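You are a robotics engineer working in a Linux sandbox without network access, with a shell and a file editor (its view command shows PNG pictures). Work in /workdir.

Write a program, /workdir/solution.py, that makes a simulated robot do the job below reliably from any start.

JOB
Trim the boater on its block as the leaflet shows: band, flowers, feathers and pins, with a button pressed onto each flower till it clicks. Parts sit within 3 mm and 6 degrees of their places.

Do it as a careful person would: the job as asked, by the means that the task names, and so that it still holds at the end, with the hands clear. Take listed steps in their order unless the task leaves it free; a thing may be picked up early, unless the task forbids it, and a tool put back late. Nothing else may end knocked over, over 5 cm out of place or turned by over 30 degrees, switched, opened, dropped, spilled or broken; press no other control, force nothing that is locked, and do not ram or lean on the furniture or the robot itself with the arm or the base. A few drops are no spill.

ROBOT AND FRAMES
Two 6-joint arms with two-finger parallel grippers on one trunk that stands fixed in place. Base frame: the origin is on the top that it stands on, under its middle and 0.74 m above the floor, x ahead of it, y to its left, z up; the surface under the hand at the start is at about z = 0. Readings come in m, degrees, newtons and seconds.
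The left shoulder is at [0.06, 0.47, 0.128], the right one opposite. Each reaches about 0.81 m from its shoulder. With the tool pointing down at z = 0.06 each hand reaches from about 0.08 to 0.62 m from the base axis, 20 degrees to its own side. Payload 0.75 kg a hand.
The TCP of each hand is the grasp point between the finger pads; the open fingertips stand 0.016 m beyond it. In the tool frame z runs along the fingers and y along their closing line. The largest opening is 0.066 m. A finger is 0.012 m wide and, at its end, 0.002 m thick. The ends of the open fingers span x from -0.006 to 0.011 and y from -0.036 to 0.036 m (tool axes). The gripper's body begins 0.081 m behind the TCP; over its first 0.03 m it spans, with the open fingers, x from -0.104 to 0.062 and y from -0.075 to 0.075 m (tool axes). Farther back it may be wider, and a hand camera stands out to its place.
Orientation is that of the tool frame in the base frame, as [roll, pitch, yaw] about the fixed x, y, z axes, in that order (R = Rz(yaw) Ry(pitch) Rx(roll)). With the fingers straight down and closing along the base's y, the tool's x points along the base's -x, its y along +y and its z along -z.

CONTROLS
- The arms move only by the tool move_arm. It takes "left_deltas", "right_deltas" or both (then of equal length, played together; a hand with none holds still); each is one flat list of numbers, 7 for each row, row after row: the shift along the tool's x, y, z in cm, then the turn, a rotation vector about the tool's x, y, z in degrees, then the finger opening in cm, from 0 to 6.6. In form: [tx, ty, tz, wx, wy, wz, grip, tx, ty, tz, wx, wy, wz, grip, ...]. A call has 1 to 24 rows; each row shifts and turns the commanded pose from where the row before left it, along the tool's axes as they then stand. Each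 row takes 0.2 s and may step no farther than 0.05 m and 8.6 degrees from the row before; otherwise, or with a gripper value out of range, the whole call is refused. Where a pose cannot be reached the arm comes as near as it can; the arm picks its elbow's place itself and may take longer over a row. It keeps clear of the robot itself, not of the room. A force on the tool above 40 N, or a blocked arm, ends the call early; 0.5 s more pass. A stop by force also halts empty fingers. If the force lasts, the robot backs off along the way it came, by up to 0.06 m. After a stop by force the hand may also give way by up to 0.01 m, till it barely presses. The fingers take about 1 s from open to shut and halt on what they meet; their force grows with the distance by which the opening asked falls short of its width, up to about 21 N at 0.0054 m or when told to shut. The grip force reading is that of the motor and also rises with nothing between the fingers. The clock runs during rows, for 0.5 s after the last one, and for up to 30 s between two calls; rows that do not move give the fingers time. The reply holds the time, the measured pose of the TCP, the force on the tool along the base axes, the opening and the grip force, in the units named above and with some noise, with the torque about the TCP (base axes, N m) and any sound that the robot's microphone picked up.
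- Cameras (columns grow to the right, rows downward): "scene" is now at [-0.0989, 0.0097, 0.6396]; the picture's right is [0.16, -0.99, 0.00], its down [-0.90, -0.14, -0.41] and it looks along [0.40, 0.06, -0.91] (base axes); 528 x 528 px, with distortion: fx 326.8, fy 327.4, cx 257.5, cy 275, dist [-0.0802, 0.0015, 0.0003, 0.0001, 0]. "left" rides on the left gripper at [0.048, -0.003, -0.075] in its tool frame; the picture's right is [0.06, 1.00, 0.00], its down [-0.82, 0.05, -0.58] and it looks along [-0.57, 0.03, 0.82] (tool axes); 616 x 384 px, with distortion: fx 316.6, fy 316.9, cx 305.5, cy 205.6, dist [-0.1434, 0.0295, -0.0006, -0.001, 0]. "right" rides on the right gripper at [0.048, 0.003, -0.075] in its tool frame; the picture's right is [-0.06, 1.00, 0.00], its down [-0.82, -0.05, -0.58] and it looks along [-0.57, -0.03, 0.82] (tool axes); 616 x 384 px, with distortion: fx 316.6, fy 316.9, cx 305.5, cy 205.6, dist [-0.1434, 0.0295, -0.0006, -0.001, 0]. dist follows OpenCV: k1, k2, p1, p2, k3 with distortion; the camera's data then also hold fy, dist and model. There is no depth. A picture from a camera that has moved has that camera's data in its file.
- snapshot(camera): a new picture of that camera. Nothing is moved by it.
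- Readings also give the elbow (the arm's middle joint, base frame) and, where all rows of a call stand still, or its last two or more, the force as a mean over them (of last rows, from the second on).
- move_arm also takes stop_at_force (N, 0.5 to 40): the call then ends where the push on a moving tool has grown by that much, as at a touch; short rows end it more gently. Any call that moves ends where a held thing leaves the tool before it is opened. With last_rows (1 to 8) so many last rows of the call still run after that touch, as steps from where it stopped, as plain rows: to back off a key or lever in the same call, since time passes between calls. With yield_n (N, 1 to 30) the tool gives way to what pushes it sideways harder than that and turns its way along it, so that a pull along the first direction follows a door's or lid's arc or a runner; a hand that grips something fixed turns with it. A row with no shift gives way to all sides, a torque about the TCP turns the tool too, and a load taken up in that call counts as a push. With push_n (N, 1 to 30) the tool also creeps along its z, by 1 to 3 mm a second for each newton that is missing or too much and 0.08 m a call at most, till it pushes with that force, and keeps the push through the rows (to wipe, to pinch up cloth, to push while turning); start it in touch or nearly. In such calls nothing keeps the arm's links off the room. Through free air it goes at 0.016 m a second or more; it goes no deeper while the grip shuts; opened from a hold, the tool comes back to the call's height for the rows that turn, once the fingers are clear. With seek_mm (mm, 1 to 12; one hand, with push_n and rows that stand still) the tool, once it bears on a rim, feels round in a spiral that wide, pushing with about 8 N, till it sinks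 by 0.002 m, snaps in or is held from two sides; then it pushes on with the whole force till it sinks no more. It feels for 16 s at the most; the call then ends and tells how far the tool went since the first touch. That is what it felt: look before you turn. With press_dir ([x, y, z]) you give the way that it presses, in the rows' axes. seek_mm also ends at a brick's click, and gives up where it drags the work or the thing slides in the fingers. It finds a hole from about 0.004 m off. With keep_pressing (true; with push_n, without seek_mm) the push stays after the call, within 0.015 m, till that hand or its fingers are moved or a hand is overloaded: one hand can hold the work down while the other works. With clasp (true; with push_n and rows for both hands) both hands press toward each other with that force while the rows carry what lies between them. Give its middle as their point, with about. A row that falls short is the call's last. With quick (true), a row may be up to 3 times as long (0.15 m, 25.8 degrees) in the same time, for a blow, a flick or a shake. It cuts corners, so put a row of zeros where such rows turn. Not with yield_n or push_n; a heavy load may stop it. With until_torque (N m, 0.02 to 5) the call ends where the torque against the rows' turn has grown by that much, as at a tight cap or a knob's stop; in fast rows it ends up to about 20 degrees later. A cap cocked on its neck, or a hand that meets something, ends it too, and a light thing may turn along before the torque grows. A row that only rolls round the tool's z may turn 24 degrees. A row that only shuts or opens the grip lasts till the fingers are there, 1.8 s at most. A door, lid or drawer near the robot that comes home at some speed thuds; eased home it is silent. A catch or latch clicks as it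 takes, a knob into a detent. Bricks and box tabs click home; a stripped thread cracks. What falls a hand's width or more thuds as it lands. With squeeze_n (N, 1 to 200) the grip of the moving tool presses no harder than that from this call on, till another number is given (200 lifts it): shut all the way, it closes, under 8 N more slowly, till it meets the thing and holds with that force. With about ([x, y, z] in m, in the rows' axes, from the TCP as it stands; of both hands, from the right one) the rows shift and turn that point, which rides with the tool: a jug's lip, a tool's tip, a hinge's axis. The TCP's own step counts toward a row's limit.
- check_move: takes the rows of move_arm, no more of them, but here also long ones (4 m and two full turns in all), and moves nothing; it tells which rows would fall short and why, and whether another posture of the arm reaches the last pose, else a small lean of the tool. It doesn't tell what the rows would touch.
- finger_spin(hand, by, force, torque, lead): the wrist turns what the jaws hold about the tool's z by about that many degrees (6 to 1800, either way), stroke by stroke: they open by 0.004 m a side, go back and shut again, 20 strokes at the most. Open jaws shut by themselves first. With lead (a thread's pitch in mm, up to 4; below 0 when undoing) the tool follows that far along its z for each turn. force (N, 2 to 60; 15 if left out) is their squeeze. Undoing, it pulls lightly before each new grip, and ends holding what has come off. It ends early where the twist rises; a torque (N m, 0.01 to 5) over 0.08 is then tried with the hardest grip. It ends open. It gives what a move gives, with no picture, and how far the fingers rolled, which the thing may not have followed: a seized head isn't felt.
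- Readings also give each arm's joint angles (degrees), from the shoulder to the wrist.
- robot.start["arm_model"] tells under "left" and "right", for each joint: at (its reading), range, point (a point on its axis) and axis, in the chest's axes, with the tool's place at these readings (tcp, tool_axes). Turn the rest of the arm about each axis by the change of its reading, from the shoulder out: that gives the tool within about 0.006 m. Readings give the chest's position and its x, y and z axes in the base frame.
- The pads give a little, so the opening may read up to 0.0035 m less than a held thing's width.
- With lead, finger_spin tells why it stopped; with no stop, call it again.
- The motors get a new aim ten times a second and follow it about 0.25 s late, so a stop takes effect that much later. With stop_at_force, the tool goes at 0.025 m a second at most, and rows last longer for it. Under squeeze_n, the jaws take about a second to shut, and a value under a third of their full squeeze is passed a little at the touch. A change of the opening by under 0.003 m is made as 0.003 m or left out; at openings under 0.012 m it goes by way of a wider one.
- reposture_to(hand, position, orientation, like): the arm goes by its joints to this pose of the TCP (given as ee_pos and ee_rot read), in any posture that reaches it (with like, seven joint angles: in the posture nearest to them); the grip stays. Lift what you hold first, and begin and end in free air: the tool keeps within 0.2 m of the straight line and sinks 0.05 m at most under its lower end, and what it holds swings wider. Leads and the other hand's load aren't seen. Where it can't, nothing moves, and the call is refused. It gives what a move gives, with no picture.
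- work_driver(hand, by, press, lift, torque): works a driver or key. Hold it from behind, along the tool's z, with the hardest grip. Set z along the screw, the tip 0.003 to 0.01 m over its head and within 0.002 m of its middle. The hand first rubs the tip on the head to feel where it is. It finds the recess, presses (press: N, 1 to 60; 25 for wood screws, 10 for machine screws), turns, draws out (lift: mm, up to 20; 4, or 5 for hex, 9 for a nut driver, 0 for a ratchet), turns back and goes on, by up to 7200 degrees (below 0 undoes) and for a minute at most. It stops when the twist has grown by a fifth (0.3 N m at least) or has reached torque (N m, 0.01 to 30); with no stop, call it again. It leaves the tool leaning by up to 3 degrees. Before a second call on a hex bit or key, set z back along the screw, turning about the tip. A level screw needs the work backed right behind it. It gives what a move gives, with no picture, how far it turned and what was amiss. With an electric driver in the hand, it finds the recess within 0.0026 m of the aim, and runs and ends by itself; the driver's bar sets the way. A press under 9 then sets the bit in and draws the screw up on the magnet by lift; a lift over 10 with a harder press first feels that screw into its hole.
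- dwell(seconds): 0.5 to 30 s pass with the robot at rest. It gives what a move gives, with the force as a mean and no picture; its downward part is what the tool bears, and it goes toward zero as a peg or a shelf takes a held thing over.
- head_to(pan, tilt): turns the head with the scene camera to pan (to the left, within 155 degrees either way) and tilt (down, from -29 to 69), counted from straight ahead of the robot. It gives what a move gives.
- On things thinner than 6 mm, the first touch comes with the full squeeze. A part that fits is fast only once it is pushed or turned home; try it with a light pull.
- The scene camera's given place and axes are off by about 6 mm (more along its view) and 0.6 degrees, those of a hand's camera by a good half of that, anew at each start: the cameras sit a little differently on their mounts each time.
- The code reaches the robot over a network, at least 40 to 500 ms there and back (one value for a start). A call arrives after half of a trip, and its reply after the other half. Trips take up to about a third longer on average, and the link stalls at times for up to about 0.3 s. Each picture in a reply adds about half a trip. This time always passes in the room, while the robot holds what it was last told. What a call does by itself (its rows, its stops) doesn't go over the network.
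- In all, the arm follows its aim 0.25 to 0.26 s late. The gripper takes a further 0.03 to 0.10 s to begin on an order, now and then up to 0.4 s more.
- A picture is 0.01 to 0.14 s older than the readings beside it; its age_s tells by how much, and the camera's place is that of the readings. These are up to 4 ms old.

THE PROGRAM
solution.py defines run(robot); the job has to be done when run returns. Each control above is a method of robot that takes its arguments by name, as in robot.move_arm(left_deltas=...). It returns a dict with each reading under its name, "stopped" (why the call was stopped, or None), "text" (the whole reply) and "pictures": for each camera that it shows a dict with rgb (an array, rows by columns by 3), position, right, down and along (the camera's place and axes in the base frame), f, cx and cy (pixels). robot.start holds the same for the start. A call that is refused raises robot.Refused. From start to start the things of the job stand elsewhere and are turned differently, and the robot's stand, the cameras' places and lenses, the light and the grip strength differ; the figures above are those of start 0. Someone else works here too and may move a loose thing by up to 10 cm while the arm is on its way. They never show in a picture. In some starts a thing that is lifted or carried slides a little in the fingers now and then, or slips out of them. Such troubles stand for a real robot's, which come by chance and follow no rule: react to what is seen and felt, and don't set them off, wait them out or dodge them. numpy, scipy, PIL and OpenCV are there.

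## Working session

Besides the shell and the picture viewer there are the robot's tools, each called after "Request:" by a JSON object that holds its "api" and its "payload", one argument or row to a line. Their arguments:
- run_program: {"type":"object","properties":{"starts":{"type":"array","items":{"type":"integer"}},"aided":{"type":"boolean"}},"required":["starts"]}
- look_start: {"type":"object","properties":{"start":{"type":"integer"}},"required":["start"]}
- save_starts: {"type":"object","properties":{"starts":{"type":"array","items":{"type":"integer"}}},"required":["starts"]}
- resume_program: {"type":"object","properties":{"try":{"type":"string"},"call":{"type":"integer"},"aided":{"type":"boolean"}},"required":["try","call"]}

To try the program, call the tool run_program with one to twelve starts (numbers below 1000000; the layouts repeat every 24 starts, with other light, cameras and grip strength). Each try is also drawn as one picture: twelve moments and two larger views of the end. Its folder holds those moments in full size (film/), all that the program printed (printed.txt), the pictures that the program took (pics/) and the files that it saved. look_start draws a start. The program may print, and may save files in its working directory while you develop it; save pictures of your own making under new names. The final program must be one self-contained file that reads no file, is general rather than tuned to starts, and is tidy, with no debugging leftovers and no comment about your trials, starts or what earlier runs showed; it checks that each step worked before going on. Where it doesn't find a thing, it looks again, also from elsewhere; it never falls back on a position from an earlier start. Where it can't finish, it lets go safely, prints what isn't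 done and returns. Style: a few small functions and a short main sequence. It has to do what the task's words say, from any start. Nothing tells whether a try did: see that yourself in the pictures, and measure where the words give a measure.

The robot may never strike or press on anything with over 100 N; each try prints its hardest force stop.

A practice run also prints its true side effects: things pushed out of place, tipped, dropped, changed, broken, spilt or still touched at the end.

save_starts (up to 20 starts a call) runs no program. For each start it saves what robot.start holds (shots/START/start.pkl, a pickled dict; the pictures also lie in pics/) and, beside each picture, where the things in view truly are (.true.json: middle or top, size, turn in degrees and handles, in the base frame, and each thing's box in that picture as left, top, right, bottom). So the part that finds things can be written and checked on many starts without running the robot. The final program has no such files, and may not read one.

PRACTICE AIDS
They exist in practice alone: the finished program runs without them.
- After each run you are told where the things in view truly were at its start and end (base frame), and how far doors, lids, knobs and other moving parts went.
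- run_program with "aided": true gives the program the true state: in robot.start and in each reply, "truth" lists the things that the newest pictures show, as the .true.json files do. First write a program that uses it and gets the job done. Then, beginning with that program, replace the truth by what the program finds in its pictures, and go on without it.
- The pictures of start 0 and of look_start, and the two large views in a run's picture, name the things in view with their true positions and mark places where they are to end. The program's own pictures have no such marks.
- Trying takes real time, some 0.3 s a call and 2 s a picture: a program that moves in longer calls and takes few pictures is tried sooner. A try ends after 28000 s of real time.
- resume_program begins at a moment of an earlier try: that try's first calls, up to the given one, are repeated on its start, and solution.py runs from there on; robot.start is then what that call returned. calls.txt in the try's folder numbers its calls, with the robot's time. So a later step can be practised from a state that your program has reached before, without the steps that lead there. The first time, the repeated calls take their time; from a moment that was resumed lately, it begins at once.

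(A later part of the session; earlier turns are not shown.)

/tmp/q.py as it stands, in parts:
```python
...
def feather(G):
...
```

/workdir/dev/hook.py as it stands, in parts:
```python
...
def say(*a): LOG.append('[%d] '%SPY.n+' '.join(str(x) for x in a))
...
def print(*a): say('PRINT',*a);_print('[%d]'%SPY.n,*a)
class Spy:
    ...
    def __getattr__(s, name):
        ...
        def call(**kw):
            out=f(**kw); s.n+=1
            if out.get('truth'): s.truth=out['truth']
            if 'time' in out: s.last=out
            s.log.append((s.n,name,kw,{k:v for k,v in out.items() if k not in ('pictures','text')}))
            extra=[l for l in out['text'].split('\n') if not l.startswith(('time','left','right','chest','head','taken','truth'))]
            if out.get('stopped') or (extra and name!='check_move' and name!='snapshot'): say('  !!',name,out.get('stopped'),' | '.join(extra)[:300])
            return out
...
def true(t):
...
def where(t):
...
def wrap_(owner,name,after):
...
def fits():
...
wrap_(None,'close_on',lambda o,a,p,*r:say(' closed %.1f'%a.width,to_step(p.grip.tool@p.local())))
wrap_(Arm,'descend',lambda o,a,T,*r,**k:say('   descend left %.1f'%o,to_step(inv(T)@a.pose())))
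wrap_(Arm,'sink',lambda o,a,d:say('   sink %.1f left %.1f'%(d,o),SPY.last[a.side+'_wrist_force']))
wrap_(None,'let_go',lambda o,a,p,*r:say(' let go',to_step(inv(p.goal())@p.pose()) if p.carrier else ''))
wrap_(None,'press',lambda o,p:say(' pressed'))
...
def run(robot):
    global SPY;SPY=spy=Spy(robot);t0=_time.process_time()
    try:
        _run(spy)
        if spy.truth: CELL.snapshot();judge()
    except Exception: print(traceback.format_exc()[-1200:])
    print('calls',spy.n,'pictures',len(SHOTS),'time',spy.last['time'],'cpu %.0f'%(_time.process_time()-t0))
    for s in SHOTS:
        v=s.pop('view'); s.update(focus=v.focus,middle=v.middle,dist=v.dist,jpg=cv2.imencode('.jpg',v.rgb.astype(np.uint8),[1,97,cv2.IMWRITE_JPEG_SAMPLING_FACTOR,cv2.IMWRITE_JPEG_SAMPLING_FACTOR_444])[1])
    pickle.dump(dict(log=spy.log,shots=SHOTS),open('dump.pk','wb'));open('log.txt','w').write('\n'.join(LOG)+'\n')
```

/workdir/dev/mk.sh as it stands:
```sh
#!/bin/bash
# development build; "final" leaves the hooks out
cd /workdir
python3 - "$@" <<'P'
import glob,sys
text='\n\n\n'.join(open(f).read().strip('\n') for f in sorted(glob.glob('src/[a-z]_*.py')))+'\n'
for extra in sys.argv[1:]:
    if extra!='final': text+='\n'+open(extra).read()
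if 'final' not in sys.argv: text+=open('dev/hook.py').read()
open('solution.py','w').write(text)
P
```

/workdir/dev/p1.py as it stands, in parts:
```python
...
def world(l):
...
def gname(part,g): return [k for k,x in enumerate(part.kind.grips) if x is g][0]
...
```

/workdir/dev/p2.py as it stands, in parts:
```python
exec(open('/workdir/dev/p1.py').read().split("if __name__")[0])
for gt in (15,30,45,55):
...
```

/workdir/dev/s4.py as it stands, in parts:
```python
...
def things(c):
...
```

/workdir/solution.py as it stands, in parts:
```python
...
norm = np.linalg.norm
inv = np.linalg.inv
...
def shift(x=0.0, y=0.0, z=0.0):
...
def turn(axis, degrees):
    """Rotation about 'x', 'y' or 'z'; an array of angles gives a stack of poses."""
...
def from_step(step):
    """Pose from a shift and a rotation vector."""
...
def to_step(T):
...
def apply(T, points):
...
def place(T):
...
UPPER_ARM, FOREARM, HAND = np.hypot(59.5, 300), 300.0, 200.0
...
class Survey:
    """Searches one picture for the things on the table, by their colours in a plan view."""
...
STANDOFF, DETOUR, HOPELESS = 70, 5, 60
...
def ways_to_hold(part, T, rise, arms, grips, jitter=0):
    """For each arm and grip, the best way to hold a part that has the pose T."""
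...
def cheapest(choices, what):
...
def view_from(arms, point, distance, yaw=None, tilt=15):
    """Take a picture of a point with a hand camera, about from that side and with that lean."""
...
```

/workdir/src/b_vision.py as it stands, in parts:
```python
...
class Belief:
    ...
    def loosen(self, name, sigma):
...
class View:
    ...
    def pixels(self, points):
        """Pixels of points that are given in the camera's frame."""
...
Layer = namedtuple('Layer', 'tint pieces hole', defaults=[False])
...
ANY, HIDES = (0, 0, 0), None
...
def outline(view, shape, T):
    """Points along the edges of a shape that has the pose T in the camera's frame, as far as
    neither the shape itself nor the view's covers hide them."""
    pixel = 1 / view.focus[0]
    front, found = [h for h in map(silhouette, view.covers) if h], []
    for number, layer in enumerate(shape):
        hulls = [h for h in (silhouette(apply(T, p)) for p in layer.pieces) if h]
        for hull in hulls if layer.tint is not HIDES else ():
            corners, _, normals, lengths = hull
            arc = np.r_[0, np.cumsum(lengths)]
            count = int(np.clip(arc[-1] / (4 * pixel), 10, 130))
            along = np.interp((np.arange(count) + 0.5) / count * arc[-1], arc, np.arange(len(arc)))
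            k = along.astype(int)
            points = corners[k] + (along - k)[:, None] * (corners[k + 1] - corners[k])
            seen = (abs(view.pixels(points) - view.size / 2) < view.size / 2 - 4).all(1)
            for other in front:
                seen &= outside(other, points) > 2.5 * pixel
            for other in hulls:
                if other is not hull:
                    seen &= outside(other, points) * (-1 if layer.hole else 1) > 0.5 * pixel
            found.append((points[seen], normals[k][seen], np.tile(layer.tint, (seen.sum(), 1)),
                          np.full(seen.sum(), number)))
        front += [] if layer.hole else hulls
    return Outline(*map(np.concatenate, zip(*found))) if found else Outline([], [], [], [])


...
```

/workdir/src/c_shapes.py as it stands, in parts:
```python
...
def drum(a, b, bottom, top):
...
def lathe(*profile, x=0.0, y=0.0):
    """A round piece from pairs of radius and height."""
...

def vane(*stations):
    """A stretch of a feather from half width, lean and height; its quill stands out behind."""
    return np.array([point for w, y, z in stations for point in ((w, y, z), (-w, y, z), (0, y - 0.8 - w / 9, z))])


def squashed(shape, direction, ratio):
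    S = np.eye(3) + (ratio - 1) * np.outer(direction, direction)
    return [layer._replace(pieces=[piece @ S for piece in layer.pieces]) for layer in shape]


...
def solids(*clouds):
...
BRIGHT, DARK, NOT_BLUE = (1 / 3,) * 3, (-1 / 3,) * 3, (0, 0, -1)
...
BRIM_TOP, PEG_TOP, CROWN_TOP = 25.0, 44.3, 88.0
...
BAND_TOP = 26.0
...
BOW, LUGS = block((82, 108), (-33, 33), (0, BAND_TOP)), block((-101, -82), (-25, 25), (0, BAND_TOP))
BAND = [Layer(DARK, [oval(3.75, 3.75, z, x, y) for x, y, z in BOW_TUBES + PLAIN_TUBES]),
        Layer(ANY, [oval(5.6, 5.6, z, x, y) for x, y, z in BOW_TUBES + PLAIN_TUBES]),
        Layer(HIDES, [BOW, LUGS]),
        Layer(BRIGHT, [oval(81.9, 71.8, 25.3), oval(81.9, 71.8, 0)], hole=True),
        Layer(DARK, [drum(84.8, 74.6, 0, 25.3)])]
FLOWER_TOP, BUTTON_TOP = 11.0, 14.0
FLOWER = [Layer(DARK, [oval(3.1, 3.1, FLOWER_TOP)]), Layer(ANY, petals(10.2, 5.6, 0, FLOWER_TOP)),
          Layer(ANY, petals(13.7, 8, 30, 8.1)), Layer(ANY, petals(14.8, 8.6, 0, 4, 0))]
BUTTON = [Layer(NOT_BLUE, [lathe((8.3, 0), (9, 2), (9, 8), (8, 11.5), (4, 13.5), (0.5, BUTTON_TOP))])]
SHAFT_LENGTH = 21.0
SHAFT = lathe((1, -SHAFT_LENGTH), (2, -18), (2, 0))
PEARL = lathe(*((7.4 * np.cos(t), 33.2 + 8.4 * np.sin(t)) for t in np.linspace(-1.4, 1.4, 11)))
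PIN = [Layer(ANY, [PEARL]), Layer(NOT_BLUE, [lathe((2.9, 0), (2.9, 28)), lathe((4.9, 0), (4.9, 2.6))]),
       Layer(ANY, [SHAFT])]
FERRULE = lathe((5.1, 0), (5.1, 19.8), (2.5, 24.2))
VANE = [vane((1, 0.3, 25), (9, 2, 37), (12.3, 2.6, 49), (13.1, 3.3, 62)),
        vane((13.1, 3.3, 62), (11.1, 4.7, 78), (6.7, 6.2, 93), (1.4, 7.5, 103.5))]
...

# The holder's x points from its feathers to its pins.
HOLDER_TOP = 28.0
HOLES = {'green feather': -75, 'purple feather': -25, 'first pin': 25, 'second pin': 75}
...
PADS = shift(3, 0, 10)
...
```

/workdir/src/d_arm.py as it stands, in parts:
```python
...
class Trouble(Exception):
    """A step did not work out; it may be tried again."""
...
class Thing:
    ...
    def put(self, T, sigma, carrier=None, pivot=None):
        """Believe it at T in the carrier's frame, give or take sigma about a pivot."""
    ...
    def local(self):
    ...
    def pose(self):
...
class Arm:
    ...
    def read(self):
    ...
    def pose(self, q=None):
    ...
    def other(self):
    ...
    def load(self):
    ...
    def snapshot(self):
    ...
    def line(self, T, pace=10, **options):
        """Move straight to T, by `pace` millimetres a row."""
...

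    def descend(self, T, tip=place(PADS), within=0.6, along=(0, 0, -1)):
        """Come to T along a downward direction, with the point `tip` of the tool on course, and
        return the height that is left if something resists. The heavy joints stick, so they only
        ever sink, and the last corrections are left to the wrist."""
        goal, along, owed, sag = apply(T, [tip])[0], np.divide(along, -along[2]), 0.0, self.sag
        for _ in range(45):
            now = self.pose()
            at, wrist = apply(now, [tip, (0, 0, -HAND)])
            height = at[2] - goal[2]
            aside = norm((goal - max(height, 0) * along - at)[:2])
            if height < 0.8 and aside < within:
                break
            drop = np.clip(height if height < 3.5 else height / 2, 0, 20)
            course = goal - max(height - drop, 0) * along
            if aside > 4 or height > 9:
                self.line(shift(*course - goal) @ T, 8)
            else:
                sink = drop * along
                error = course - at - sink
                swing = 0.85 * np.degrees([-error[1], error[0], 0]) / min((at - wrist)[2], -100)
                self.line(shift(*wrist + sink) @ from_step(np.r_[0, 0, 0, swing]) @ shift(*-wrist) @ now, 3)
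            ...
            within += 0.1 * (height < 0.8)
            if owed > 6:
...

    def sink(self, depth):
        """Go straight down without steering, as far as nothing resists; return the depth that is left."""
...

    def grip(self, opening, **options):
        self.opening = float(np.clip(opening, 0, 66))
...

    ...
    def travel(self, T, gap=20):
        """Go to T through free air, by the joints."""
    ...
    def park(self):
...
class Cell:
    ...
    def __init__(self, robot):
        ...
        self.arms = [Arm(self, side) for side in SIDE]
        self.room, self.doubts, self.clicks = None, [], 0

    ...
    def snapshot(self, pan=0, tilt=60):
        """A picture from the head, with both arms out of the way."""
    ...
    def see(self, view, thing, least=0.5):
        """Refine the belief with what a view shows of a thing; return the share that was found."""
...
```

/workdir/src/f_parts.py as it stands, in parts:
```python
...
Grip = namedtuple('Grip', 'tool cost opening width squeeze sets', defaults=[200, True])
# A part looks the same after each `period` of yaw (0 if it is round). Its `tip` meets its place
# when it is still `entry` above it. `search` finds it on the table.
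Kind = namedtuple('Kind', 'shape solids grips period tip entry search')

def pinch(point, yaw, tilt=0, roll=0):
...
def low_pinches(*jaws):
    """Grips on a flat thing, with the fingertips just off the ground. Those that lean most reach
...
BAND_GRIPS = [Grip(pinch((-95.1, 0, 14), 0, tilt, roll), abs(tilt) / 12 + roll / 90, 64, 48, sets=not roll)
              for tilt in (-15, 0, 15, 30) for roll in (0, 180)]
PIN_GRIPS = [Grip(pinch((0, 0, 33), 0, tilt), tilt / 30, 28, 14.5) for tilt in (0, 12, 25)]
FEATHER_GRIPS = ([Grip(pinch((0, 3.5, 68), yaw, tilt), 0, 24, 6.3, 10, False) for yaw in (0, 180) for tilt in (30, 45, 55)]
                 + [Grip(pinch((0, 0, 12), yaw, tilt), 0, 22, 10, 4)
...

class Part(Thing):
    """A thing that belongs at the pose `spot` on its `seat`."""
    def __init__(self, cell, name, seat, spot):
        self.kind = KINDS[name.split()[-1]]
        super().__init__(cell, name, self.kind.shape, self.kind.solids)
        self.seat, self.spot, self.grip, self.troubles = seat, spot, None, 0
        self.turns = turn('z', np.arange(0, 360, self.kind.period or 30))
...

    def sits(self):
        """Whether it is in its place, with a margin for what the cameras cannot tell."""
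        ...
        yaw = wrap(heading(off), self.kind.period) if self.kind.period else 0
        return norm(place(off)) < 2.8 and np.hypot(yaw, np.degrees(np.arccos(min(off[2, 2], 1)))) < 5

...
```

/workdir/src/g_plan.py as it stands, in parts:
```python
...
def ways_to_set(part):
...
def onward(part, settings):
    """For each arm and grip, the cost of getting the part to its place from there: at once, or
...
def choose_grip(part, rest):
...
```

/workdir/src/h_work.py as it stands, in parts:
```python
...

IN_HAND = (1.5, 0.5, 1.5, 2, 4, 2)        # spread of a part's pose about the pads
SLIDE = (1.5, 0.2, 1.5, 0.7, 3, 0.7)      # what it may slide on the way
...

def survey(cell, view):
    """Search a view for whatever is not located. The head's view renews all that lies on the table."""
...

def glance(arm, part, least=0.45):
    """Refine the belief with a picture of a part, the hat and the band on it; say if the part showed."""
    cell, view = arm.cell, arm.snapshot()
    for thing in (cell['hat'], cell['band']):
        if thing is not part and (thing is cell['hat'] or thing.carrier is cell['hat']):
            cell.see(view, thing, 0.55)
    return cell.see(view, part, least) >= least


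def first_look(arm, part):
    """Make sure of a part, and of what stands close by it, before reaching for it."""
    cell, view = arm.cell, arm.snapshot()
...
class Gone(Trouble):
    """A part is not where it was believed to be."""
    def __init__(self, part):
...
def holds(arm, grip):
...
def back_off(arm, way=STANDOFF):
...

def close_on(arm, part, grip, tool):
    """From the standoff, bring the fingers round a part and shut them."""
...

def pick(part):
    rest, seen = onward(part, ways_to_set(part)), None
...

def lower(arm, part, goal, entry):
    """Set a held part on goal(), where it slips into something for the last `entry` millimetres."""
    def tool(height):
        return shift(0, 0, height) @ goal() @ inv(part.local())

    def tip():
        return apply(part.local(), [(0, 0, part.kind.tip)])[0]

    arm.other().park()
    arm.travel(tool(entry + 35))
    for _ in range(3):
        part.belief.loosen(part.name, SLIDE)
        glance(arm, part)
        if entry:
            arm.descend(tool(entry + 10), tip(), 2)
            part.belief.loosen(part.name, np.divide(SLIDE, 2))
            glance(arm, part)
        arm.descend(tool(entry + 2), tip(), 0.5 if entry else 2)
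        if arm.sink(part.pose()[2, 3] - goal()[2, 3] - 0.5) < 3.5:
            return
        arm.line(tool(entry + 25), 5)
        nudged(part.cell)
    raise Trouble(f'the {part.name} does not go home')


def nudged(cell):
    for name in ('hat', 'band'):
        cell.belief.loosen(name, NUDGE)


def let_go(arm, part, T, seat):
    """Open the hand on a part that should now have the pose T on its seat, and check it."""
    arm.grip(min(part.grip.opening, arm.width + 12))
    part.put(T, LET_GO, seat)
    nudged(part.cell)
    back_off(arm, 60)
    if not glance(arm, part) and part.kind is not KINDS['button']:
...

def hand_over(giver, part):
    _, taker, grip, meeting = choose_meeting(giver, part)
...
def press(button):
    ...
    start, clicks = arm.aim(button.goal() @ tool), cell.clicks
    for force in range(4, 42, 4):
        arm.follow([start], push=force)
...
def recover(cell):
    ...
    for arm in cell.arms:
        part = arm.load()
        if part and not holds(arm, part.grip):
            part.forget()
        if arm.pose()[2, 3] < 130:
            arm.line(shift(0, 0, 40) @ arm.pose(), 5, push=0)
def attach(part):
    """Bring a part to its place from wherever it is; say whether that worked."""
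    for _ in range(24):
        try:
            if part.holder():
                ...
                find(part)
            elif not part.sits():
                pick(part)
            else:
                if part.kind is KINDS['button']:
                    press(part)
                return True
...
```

View /workdir/pics/a.png

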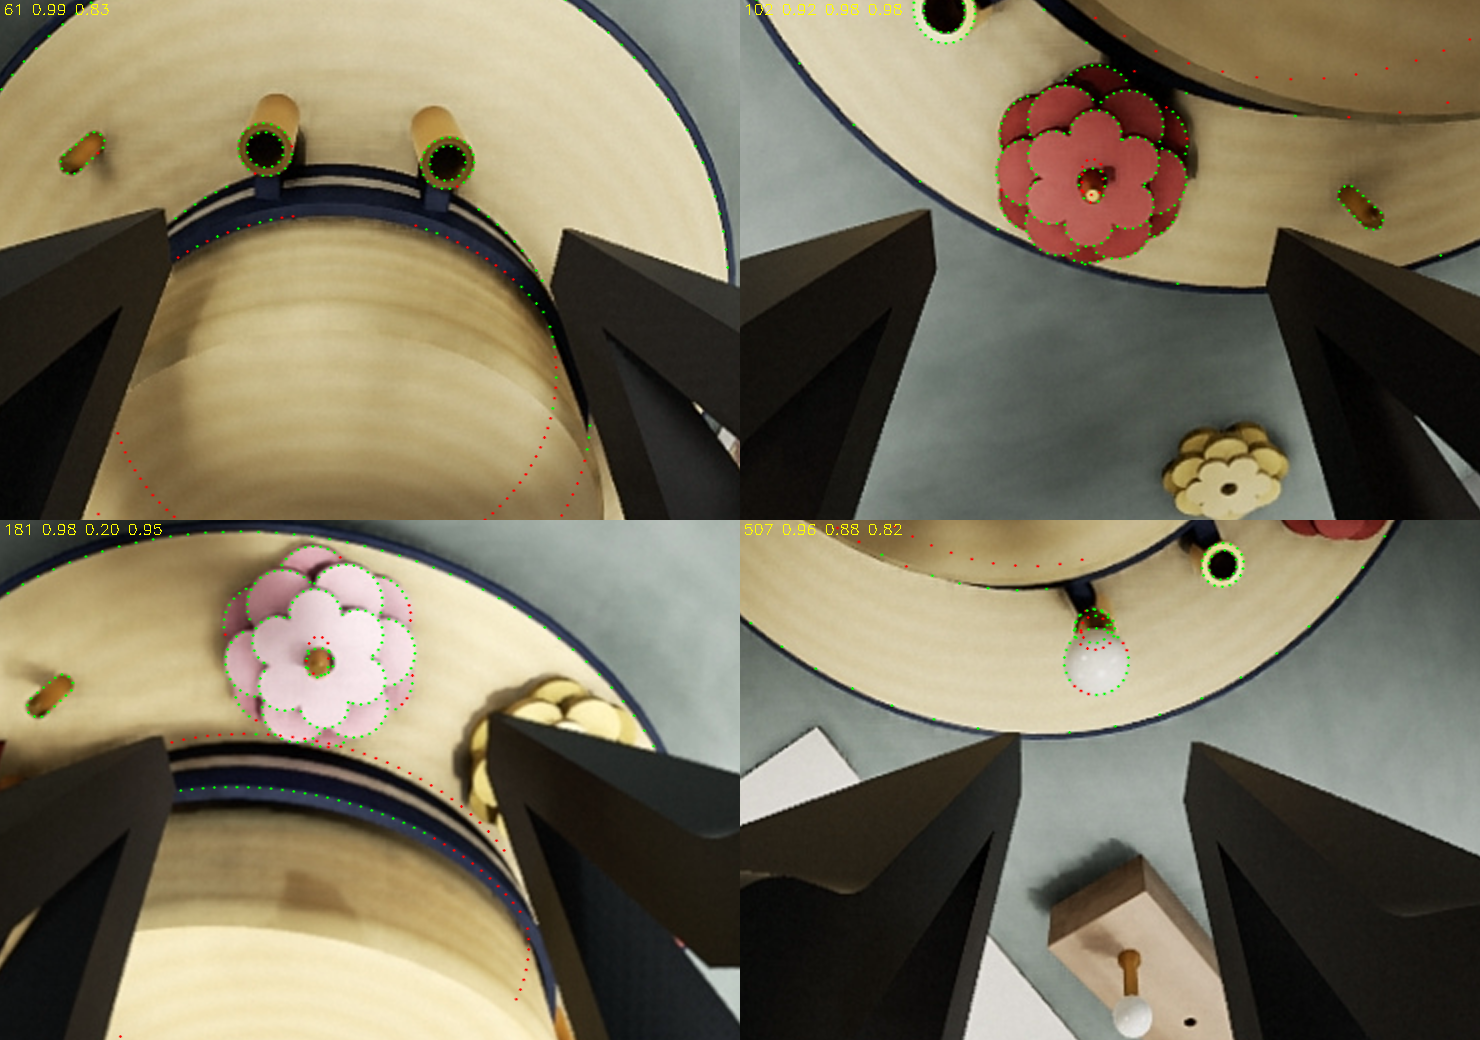

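```bash
cd /workdir; cp -r src /tmp/src_019; python3 - <<'E'
def sub(f,*pairs):
    s=open(f).read()
    for a,b in zip(pairs[::2],pairs[1::2]):
        assert s.count(a)==1,(f,a,s.count(a));s=s.replace(a,b)
    open(f,'w').write(s)
open('dev/sub.py','w').write('''def sub(f,*pairs):
    f='/workdir/'+f;s=open(f).read()
    for a,b in zip(pairs[::2],pairs[1::2]):
        assert s.count(a)==1,(f,a,s.count(a));s=s.replace(a,b)
    open(f,'w').write(s)
def between(f,a,b,new):
    f='/workdir/'+f;s=open(f).read();assert s.count(a)==1,a;i=s.index(a);j=s.index(b,i) if b else len(s)
    open(f,'w').write(s[:i]+new+s[j:])
''')
exec(open('dev/sub.py').read())
sub('src/b_vision.py',"count = int(np.clip(arc[-1] / (4 * pixel), 10, 130))","count = int(np.clip(arc[-1] / (4 * pixel), 10, 3000))",
"""            seen = (abs(view.pixels(points) - view.size / 2) < view.size / 2 - 4).all(1)
""","""            shown = np.flatnonzero((abs(view.pixels(points) - view.size / 2) < view.size / 2 - 4).all(1))
            shown = shown[::1 + len(shown) // 150]
            points, k, seen = points[shown], k[shown], np.full(len(shown), True)
""")
between('src/c_shapes.py','def vane(','def squashed','''def vane(*stations):
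    """A stretch of a feather, from pairs of half width and height; it curves toward y."""
    return np.array([(x, 1.5 + (z - 25) / 47 + ((z - 25) / 42) ** 2 + y, z)
                     for w, z in stations for x in (w, -w) for y in (1.05, -1.05)])


''')
between('src/c_shapes.py','VANE = [','\n# The holder','''VANE = [vane((0.4, 25), (4.7, 31), (8.2, 37), (11.5, 49), (12.3, 62)),
        vane((12.3, 62), (10.4, 78), (5.8, 93), (1, 103))]
PLUMES = {colour: [Layer(DARK, [FERRULE]), Layer(tint, VANE), Layer(ANY, [SHAFT])]
          for colour, tint in (('green', (-0.5, 1, -0.5)), ('purple', (0.5, -1, 0.5)))}
''')
between('src/d_arm.py','    def descend(','    def grip(','''    def descend(self, T, tip=place(PADS), within=0.6, slack=0.8, stride=20, along=(0, 0, -1)):
        """Come to T along a downward direction, with the point `tip` of the tool on course, and
        return the height that is left if something resists."""
        goal, along, owed, sag = apply(T, [tip])[0], np.divide(along, -along[2]), 0.0, self.sag
        for _ in range(45):
            at = apply(self.pose(), [tip])[0]
            height = at[2] - goal[2]
            aside = norm((goal - max(height, 0) * along - at)[:2])
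            if height < slack and (aside < within or height < -4):
                break
            drop = 0 if height < slack else min(max(height / 2, 3.5), height, stride)
            course = goal - max(height - drop, 0) * along
            if aside > 4 or drop > 6:
                self.line(shift(*course - goal) @ T, 8)
            else:
                self.steer(at, course, drop * along, to_step(T @ inv(self.pose()))[5])
            owed = max(0, owed + drop + apply(self.pose(), [tip])[0, 2] - at[2])
            within += 0.1 * (not drop)
            if owed > 6 + drop:
                self.sag = sag
                self.line(self.pose(), push=0)
                break
            sag = self.sag if owed < 1 else sag
        return apply(self.pose(), [tip])[0, 2] - goal[2]

    def steer(self, at, course, sink, yaw):
        """Sink a little, and swing the point that is `at` onto its course. The heavy joints stick
        and slip, so they only ever sink, and the swing is left to the wrist."""
        now = self.pose()
        wrist = apply(now, [(0, 0, -HAND)])[0]
        error = course - at - sink - np.cross([0, 0, np.radians(yaw)], at - wrist)
        swing = np.degrees([-error[1], error[0]]) / min((at - wrist)[2], -100)
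        self.drag[1:3] *= 1 if sink.any() else 0.7
        self.line(shift(*wrist + sink) @ from_step(0.85 * np.r_[0, 0, 0, swing, yaw]) @ shift(*-wrist) @ now, 3)

''')
sub('src/f_parts.py',
"""# when it is still `entry` above it. `search` finds it on the table.
Kind = namedtuple('Kind', 'shape solids grips period tip entry search')""",
"""# when it is still `entry` above it, and it may end `leeway` degrees off. `search` finds it on the table.
Kind = namedtuple('Kind', 'shape solids grips period tip entry leeway search')""")
between('src/f_parts.py','FEATHER_GRIPS =','class Part','''VANE_GRIPS = [Grip(shift(0, 2.7, 68) @ turn('x', -4) @ pinch((0, 0, 0), yaw, tilt), 0, 24, 6.3, 10, False)
              for yaw in (0, 180) for tilt in (15, 30, 45, 55)]
FERRULE_GRIPS = [Grip(pinch((0, 0, 12), yaw, tilt), 0, 22, 10, 4)
                 for yaw in (-120, -90, -60, 45, 90, 105, 120) for tilt in (50, 60)]
KINDS = {
    'band': Kind(BAND, solids(drum(85, 75, 0, BAND_TOP), BOW, LUGS), BAND_GRIPS, 360, 0, CROWN_TOP - BRIM_TOP, 1.5,
                 Survey.band),
    'flower': Kind(FLOWER, solids(lathe((23, 0), (23, 5), (15, FLOWER_TOP))), low_pinches(54, 44.7, 3), 60, 0,
                   PEG_TOP - BRIM_TOP, 4, Survey.flower),
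    'button': Kind(BUTTON, solids(*BUTTON[0].pieces), low_pinches(28, 18), 0, 0,
                   PEG_TOP - BRIM_TOP - FLOWER_TOP, 20, Survey.button),
    'pin': Kind(PIN, solids(PEARL, lathe((4, 0), (3, 28)), SHAFT), PIN_GRIPS, 0, -SHAFT_LENGTH, SHAFT_LENGTH, 6, None),
    'feather': Kind(None, solids(FERRULE, np.vstack(VANE), SHAFT), VANE_GRIPS + FERRULE_GRIPS, 360, -SHAFT_LENGTH,
                    SHAFT_LENGTH, 3, None)}


''')
sub('src/f_parts.py',"super().__init__(cell, name, self.kind.shape, self.kind.solids)","super().__init__(cell, name, self.kind.shape or PLUMES[name.split()[0]], self.kind.solids)",
"self.seat, self.spot, self.grip, self.troubles = seat, spot, None, 0","self.seat, self.spot, self.grip, self.troubles, self.settings = seat, spot, None, 0, 0",
"""        return norm(place(off)) < 2.8 and np.hypot(yaw, np.degrees(np.arccos(min(off[2, 2], 1)))) < 5""",
"""        angle = np.hypot(yaw, np.degrees(np.arccos(min(off[2, 2], 1))))
        return norm(place(off)) < 2.8 and angle < self.kind.leeway + 0.5 * (self.settings - 1)""")
between('src/h_work.py','IN_HAND =','def survey','''IN_HAND = np.array([1.5, 0.5, 1.5, 2, 4, 2])      # spread of a part's pose about the pads
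SLIDE = np.array([1.5, 0.2, 1.5, 0.7, 3, 0.7])    # what it may slide on the way
NUDGE = (0.7, 0.7, 0.1, 0.1, 0.1, 1)              # what a touch may move the hat and its band
LET_GO = (1, 1, 1, 2.5, 2.5, 3)


''')
between('src/h_work.py','def glance(','def first_look','''def glance(arm, part, least=0.45):
    """Refine the belief with a picture of a part, the hat and what is on it; say if the part showed."""
    cell, view = arm.cell, arm.snapshot()
    hat = cell['hat']
    near = [t for t in cell.things.values() if t.carrier is hat and t is not part and (
        t is cell['band'] or norm(place(t.pose() - part.pose())[:2]) < 30)]
    cell.bearings = max([cell.see(view, thing, 0.55) for thing in [hat] + near])
    return cell.see(view, part, least) >= least


''')
between('src/h_work.py','def close_on(','def pick(','''def close_on(arm, part, grip, tool, pose=None):
    """From the standoff, bring the fingers round a part, or round another pose of it, and shut them."""
    def target(back=0):
        return (pose or part.pose)() @ tool @ shift(0, 0, -back)

    arm.line(target(24), 12)
    if not glance(arm, part, 0.35) and not pose:
        back_off(arm)
        raise Gone(part)
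    arm.descend(target(), within=0.8, along=target()[:3, 2])
    arm.grip(0, squeeze_n=grip.squeeze)
    if not holds(arm, grip):
        arm.grip(grip.opening)
        back_off(arm)
        raise Trouble(f'the fingers missed the {part.name}')
    held = inv(arm.pose()) @ target() @ inv(grip.tool)
    held[1, 3] -= (held @ grip.tool @ PADS)[1, 3]
    part.grip = grip
    part.put(held, part.spread(IN_HAND), arm, PADS)


''')
between('src/h_work.py','def lower(','def nudged','''def lower(arm, part, goal, entry):
    """Set a held part on goal(), where it slips into something for the last `entry` millimetres."""
    def tool(height):
        return shift(0, 0, height) @ goal() @ inv(part.local())

    def look(share):
        part.belief.loosen(part.name, share * part.spread(SLIDE))
        glance(arm, part)

    def reaches(height, within, stride):
        tip = apply(part.local(), [(0, 0, part.kind.tip)])[0]
        return arm.descend(tool(height), tip, within, 2 if height else 1.2, stride) < 4

    stages = [(entry + 11, 2, 20), (entry + 4, 0.5, 20)] * (entry > 0) + [(22, 1, 6), (6, 0.5, 6)] * (entry > 30)
    arm.other().park()
    arm.travel(tool(entry + 35))
    for _ in range(4):
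        look(1)
        for stage in stages:
            if not reaches(*stage):
                break
            if stage[0] != entry + 4:
                nudged(part.cell, stage[0] < entry)
                look(0.5)
        else:
            reaches(0, 0.8, 6)
            nudged(part.cell)
            look(1)
            if part.pose()[2, 3] - goal()[2, 3] < 4:
                return
        arm.line(shift(0, 0, max(tool(entry + 25)[2, 3] - arm.pose()[2, 3], 5)) @ arm.pose(), 5, push=0)
        nudged(part.cell)
    raise Trouble(f'the {part.name} does not go home')


''')
between('src/h_work.py','def nudged(','def hand_over','''def nudged(cell, share=1):
    for name in ('hat', 'band'):
        cell.belief.loosen(name, np.multiply(NUDGE, share))


def let_go(arm, part, T, seat):
    """Open the hand on a part that should now have the pose T on its seat, and check it."""
    arm.grip(min(part.grip.opening, arm.width + 12))
    part.put(T, part.spread(LET_GO), seat)
    part.settings += seat is part.seat
    nudged(part.cell)
    back_off(arm, 60)
    if not glance(arm, part):
        if part.cell.see(view_from([arm], place(part.pose()), 180), part) < 0.5:
            raise Gone(part)


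def straighten(feather):
    """A feather may twist or lean in its tube when it is let go; a pinch at its vane sets it right."""
    _, arm, grip, tool = cheapest(ways_to_hold(feather, feather.goal(), 0, feather.cell.arms, VANE_GRIPS),
                                  f'straighten the {feather.name}')
    arm.other().park()
    arm.opening = grip.opening
    arm.travel(feather.goal() @ tool @ shift(0, 0, -STANDOFF))
    glance(arm, feather)
    close_on(arm, feather, grip, tool, feather.goal)
    let_go(arm, feather, feather.spot, feather.seat)


''')
sub('src/h_work.py',"for force in range(4, 42, 4):","for force in range(10, 46, 5):",
"""            elif not part.sits():
""","""            elif part.kind is KINDS['feather'] and part.carrier is part.seat and (part.grip.sets or not part.sits()):
                straighten(part)
            elif not part.sits():
""",
"""                if part.kind is KINDS['button']:
""","""                if part.kind is KINDS['button'] and part.cell.clicks == clicks:
""",
"""    for _ in range(24):
""","""    clicks = part.cell.clicks
    for _ in range(24):
""",
"""        part = arm.load()
        if part and not holds""","""        part = arm.load()
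        if part:
            arm.grip(0)
        if part and not holds""")
sub('src/f_parts.py','''    def sits(self):''','''    def spread(self, sigma):
        """A picture tells nothing of how a button is turned."""
        return sigma * np.where(np.arange(6) < 3, 1, 0.05 if self.kind is KINDS['button'] else 1)

    def sits(self):''')
sub('src/d_arm.py',"self.room, self.doubts, self.clicks = None, [], 0","self.room, self.doubts, self.clicks, self.bearings = None, [], 0, 1.0")
sub('dev/hook.py',"wrap_(Arm,'sink',lambda o,a,d:say('   sink %.1f left %.1f'%(d,o),SPY.last[a.side+'_wrist_force']))\n","",
"to_step(inv(T)@a.pose())))","to_step(inv(T)@a.pose()),SPY.last[a.side+'_wrist_force']))",
"if out.get('truth'): s.truth=out['truth']","""if out.get('truth'):
                s.truth=out['truth'];s.hat=([t for t in s.truth if 'boater' in t['name']] or [s.hat])[0]
                if s.hat and s.hat not in s.truth: s.truth=s.truth+[s.hat]""",
"s.n=0;","s.n=0; s.hat=None;",
"dict(log=spy.log,shots=SHOTS)","dict(log=spy.log,shots=SHOTS,start={k:v for k,v in robot.start.items() if k!='pictures'})",
"say(' let go',to_step(inv(p.goal())@p.pose()) if p.carrier else '')","say(' let go',to_step(inv(p.goal())@p.pose()) if p.carrier else '','hat',*true(CELL['hat']),'band',*true(CELL['band']))")
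E
cat > dev/m1.py <<'E'

# band, pins and feathers only, with extra views of the feathers
_leaflet=leaflet
def leaflet(cell): return [p for p in _leaflet(cell) if 'flower' not in p.name]
_attach=attach
def attach(part):
    ok=_attach(part)
    if ok and 'purple' in part.name:
        for yaw in (20,50,90,130,160):
            try:
                v=view_from(part.cell.arms,place(part.pose())+(-19,0,50),170,yaw,45)
                for n in ('hat','band','green feather','purple feather'): part.cell.see(v,part.cell[n])
                say('extra',fits(),where(part.cell['green feather']),where(part))
            except Trouble: pass
    return ok
E
dev/mk.sh dev/m1.py; python3 -c "import ast;ast.parse(open('solution.py').read())"; cat dev/p1.py | head -50
```

```text
exec(open('/workdir/dev/data.py').read())
def world(l):
    st=pickle.load(open(f'/workdir/shots/{l}/start.pkl','rb'));c,v=cell_view(st,'scene');parts=leaflet(c);tr=truth_of(l)
    for a in c.arms: a.q=a.aim(hand_pose((200,490*SIDE[a.side],260),0))
    g=lambda n:[t for t in tr if n in t['name']]
    P=lambda t,dy=0:shift(*t['p'][:2])@turn('z',t['yaw']+dy)
    Z=standing(.1,.1);H=P(g('boater')[0],90);c['hat'].put(H,Z)
    c['band'].put(P(g('band')[0])@shift(-3.5),Z)
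    f=g('green feather')[0];c['holder'].put(P(f)@shift(75,-3),Z)
    for col in PEGS: c[col+' flower'].put(P(g(col+' felt')[0]),Z)
    for col,t in zip(PEGS,g('button')): c[col+" flower's button"].put(P(t),Z)
    m=[t for t in g('leaflet') if t['yaw']<0]
    c['easel 0'].put(P(m[0],90)@shift(-96) if m else H@shift(150,-200),Z)
    c['easel 1'].put(H@shift(234+96,290)@turn('z',180),Z);c['easel 2'].put(H@shift(150,-670),Z)
    st=np.zeros(GROUND.shape[:2],np.uint8);d=GROUND-H[:2,3];st[(abs(d[...,0])<85)&(d[...,1]<-380)]=1
    c.room=PITCH*cv2.distanceTransform(1-st,cv2.DIST_L2,3)
    return c,parts
def gname(part,g): return [k for k,x in enumerate(part.kind.grips) if x is g][0]
if __name__=='__main__':
  for l in eval(sys.argv[1]):
    c,parts=world(l);line=f'{l}: ';t0=time.time()
    for p in parts:
        try:
            S=ways_to_set(p);rest=onward(p,S);ch=choose_grip(p,rest)
            k=[i for i,w in enumerate(S) if w.arm is ch.arm and w.grip is ch.grip][0]
            line+=f'{p.name[0]}{p.name.split()[-1][0]} {ch.arm.side[0].upper()}{gname(p,ch.grip)} {ch.cost-rest[k]:.0f}+{rest[k]:.0f}'
            if S[k].cost>rest[k]+2:
                p.grip=ch.grip;p.put(inv(ch.grip.tool),IN_HAND,ch.arm,PADS)
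                if p.kind.tip: m=choose_meeting(ch.arm,p);line+=f'>H{gname(p,m.grip)} {m.cost:.0f}'+(f' {place(m.tool)} {heading(m.tool):.0f}' if l%4==0 else '')
                else: T=choose_relay(ch.arm,p);line+='>(%d,%d)'%tuple(T[:2,3])
        except Trouble as e: line+=' !!'+str(e)
        line+=' | ';p.put(p.spot,LET_GO,p.seat)
    print(line,'%.0fs'%(time.time()-t0),flush=True)
```

```bash
cd /workdir; cat > dev/p3.py <<'E'
exec(open('/workdir/dev/p1.py').read().split("if __name__")[0])
for l in range(24):
    c,parts=world(l);line=f'{l}: '
    for p in parts[:-2]: p.put(p.spot,LET_GO,p.seat)
    for p in parts[-2:]:
        S=ways_to_set(p);rest=onward(p,S);ch=choose_grip(p,rest)
        line+=f'{ch.arm.side[0].upper()}{gname(p,ch.grip)} {ch.cost:.0f} '
        p.put(p.spot,LET_GO,p.seat)
        try:
            ch=cheapest(ways_to_hold(p,p.goal(),0,c.arms,VANE_GRIPS),'x');line+=f'straighten {ch.arm.side[0].upper()}{gname(p,ch.grip)} {ch.cost:.1f} | '
        except Trouble: line+='!! '
    print(line,flush=True)
E
python3 dev/p3.py
```

```text
0: L3 9 straighten R1 20.7 | L2 9 straighten R0 21.5 | 
1: L3 9 straighten R3 15.2 | L2 9 straighten R0 21.5 | 
2: L3 9 straighten R3 15.2 | L2 9 straighten R0 21.5 | 
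3: L3 10 straighten R3 15.2 | L3 9 straighten R0 21.5 | 
4: L6 11 straighten R3 15.5 | L3 10 straighten L0 21.5 | 
5: L3 9 straighten R3 15.2 | L2 9 straighten R0 21.5 | 
6: L3 11 straighten R3 15.2 | L3 10 straighten R0 21.5 | 
7: L3 9 straighten R3 15.5 | L2 9 straighten R0 21.5 | 
8: L3 10 straighten R3 15.5 | L3 9 straighten R0 21.6 | 
9: L3 9 straighten R3 15.2 | L2 8 straighten R0 21.5 | 
10: L3 9 straighten R3 15.5 | L3 9 straighten R0 21.5 | 
11: L3 9 straighten R3 15.2 | L3 9 straighten R0 21.5 | 
12: L3 9 straighten R3 15.2 | L2 8 straighten R0 21.5 | 
13: L3 9 straighten R3 15.2 | L2 9 straighten R0 21.5 | 
14: L3 9 straighten R3 15.5 | L2 8 straighten R0 21.5 | 
15: L3 9 straighten R3 15.5 | L3 9 straighten R0 21.5 | 
16: L3 9 straighten R3 15.5 | L2 9 straighten R0 21.5 | 
17: L3 9 straighten R3 15.5 | L2 8 straighten R0 21.5 | 
18: L3 9 straighten R3 15.5 | L3 9 straighten R0 21.5 | 
19: L3 9 straighten R3 15.5 | L3 9 straighten R0 21.5 | 
20: L3 9 straighten R3 15.5 | L3 9 straighten R0 21.5 | 
21: L3 9 straighten R3 15.5 | L2 9 straighten R0 21.5 | 
22: L3 9 straighten R3 15.2 | L3 9 straighten R0 21.5 | 
23: L3 9 straighten R3 15.2 | L3 9 straighten R0 21.5 | 
```

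```bash
cd /workdir; sed -i 's/ways_to_hold(feather, feather.goal(), 0, /ways_to_hold(feather, feather.goal(), 1, /' src/h_work.py; sed -i 's/p.goal(),0,c.arms/p.goal(),1,c.arms/' dev/p3.py; python3 dev/p3.py | head -10; dev/mk.sh dev/m1.py
```

```text
0: L3 9 straighten R0 0.7 | L2 9 straighten R0 0.7 | 
1: L3 9 straighten R0 0.6 | L2 9 straighten R0 0.6 | 
2: L3 9 straighten R0 0.6 | L2 9 straighten R0 0.6 | 
3: L3 10 straighten R0 0.6 | L3 9 straighten R0 0.6 | 
4: L6 11 straighten L0 0.7 | L3 10 straighten L0 0.7 | 
5: L3 9 straighten R0 0.6 | L2 9 straighten R0 0.6 | 
6: L3 11 straighten R0 0.6 | L3 10 straighten R0 0.6 | 
7: L3 9 straighten R0 0.7 | L2 9 straighten R0 0.7 | 
8: L3 10 straighten R0 0.7 | L3 9 straighten R1 0.7 | 
9: L3 9 straighten R0 0.6 | L2 8 straighten R0 0.6 | Traceback (most recent call last):
  File "/workdir/dev/p3.py", line 12, in <module>
    print(line,flush=True)
    ~~~~~^^^^^^^^^^^^^^^^^
BrokenPipeError: [Errno 32] Broken pipe
Exception ignored on flushing sys.stdout:
BrokenPipeError: [Errno 32] Broken pipe
```

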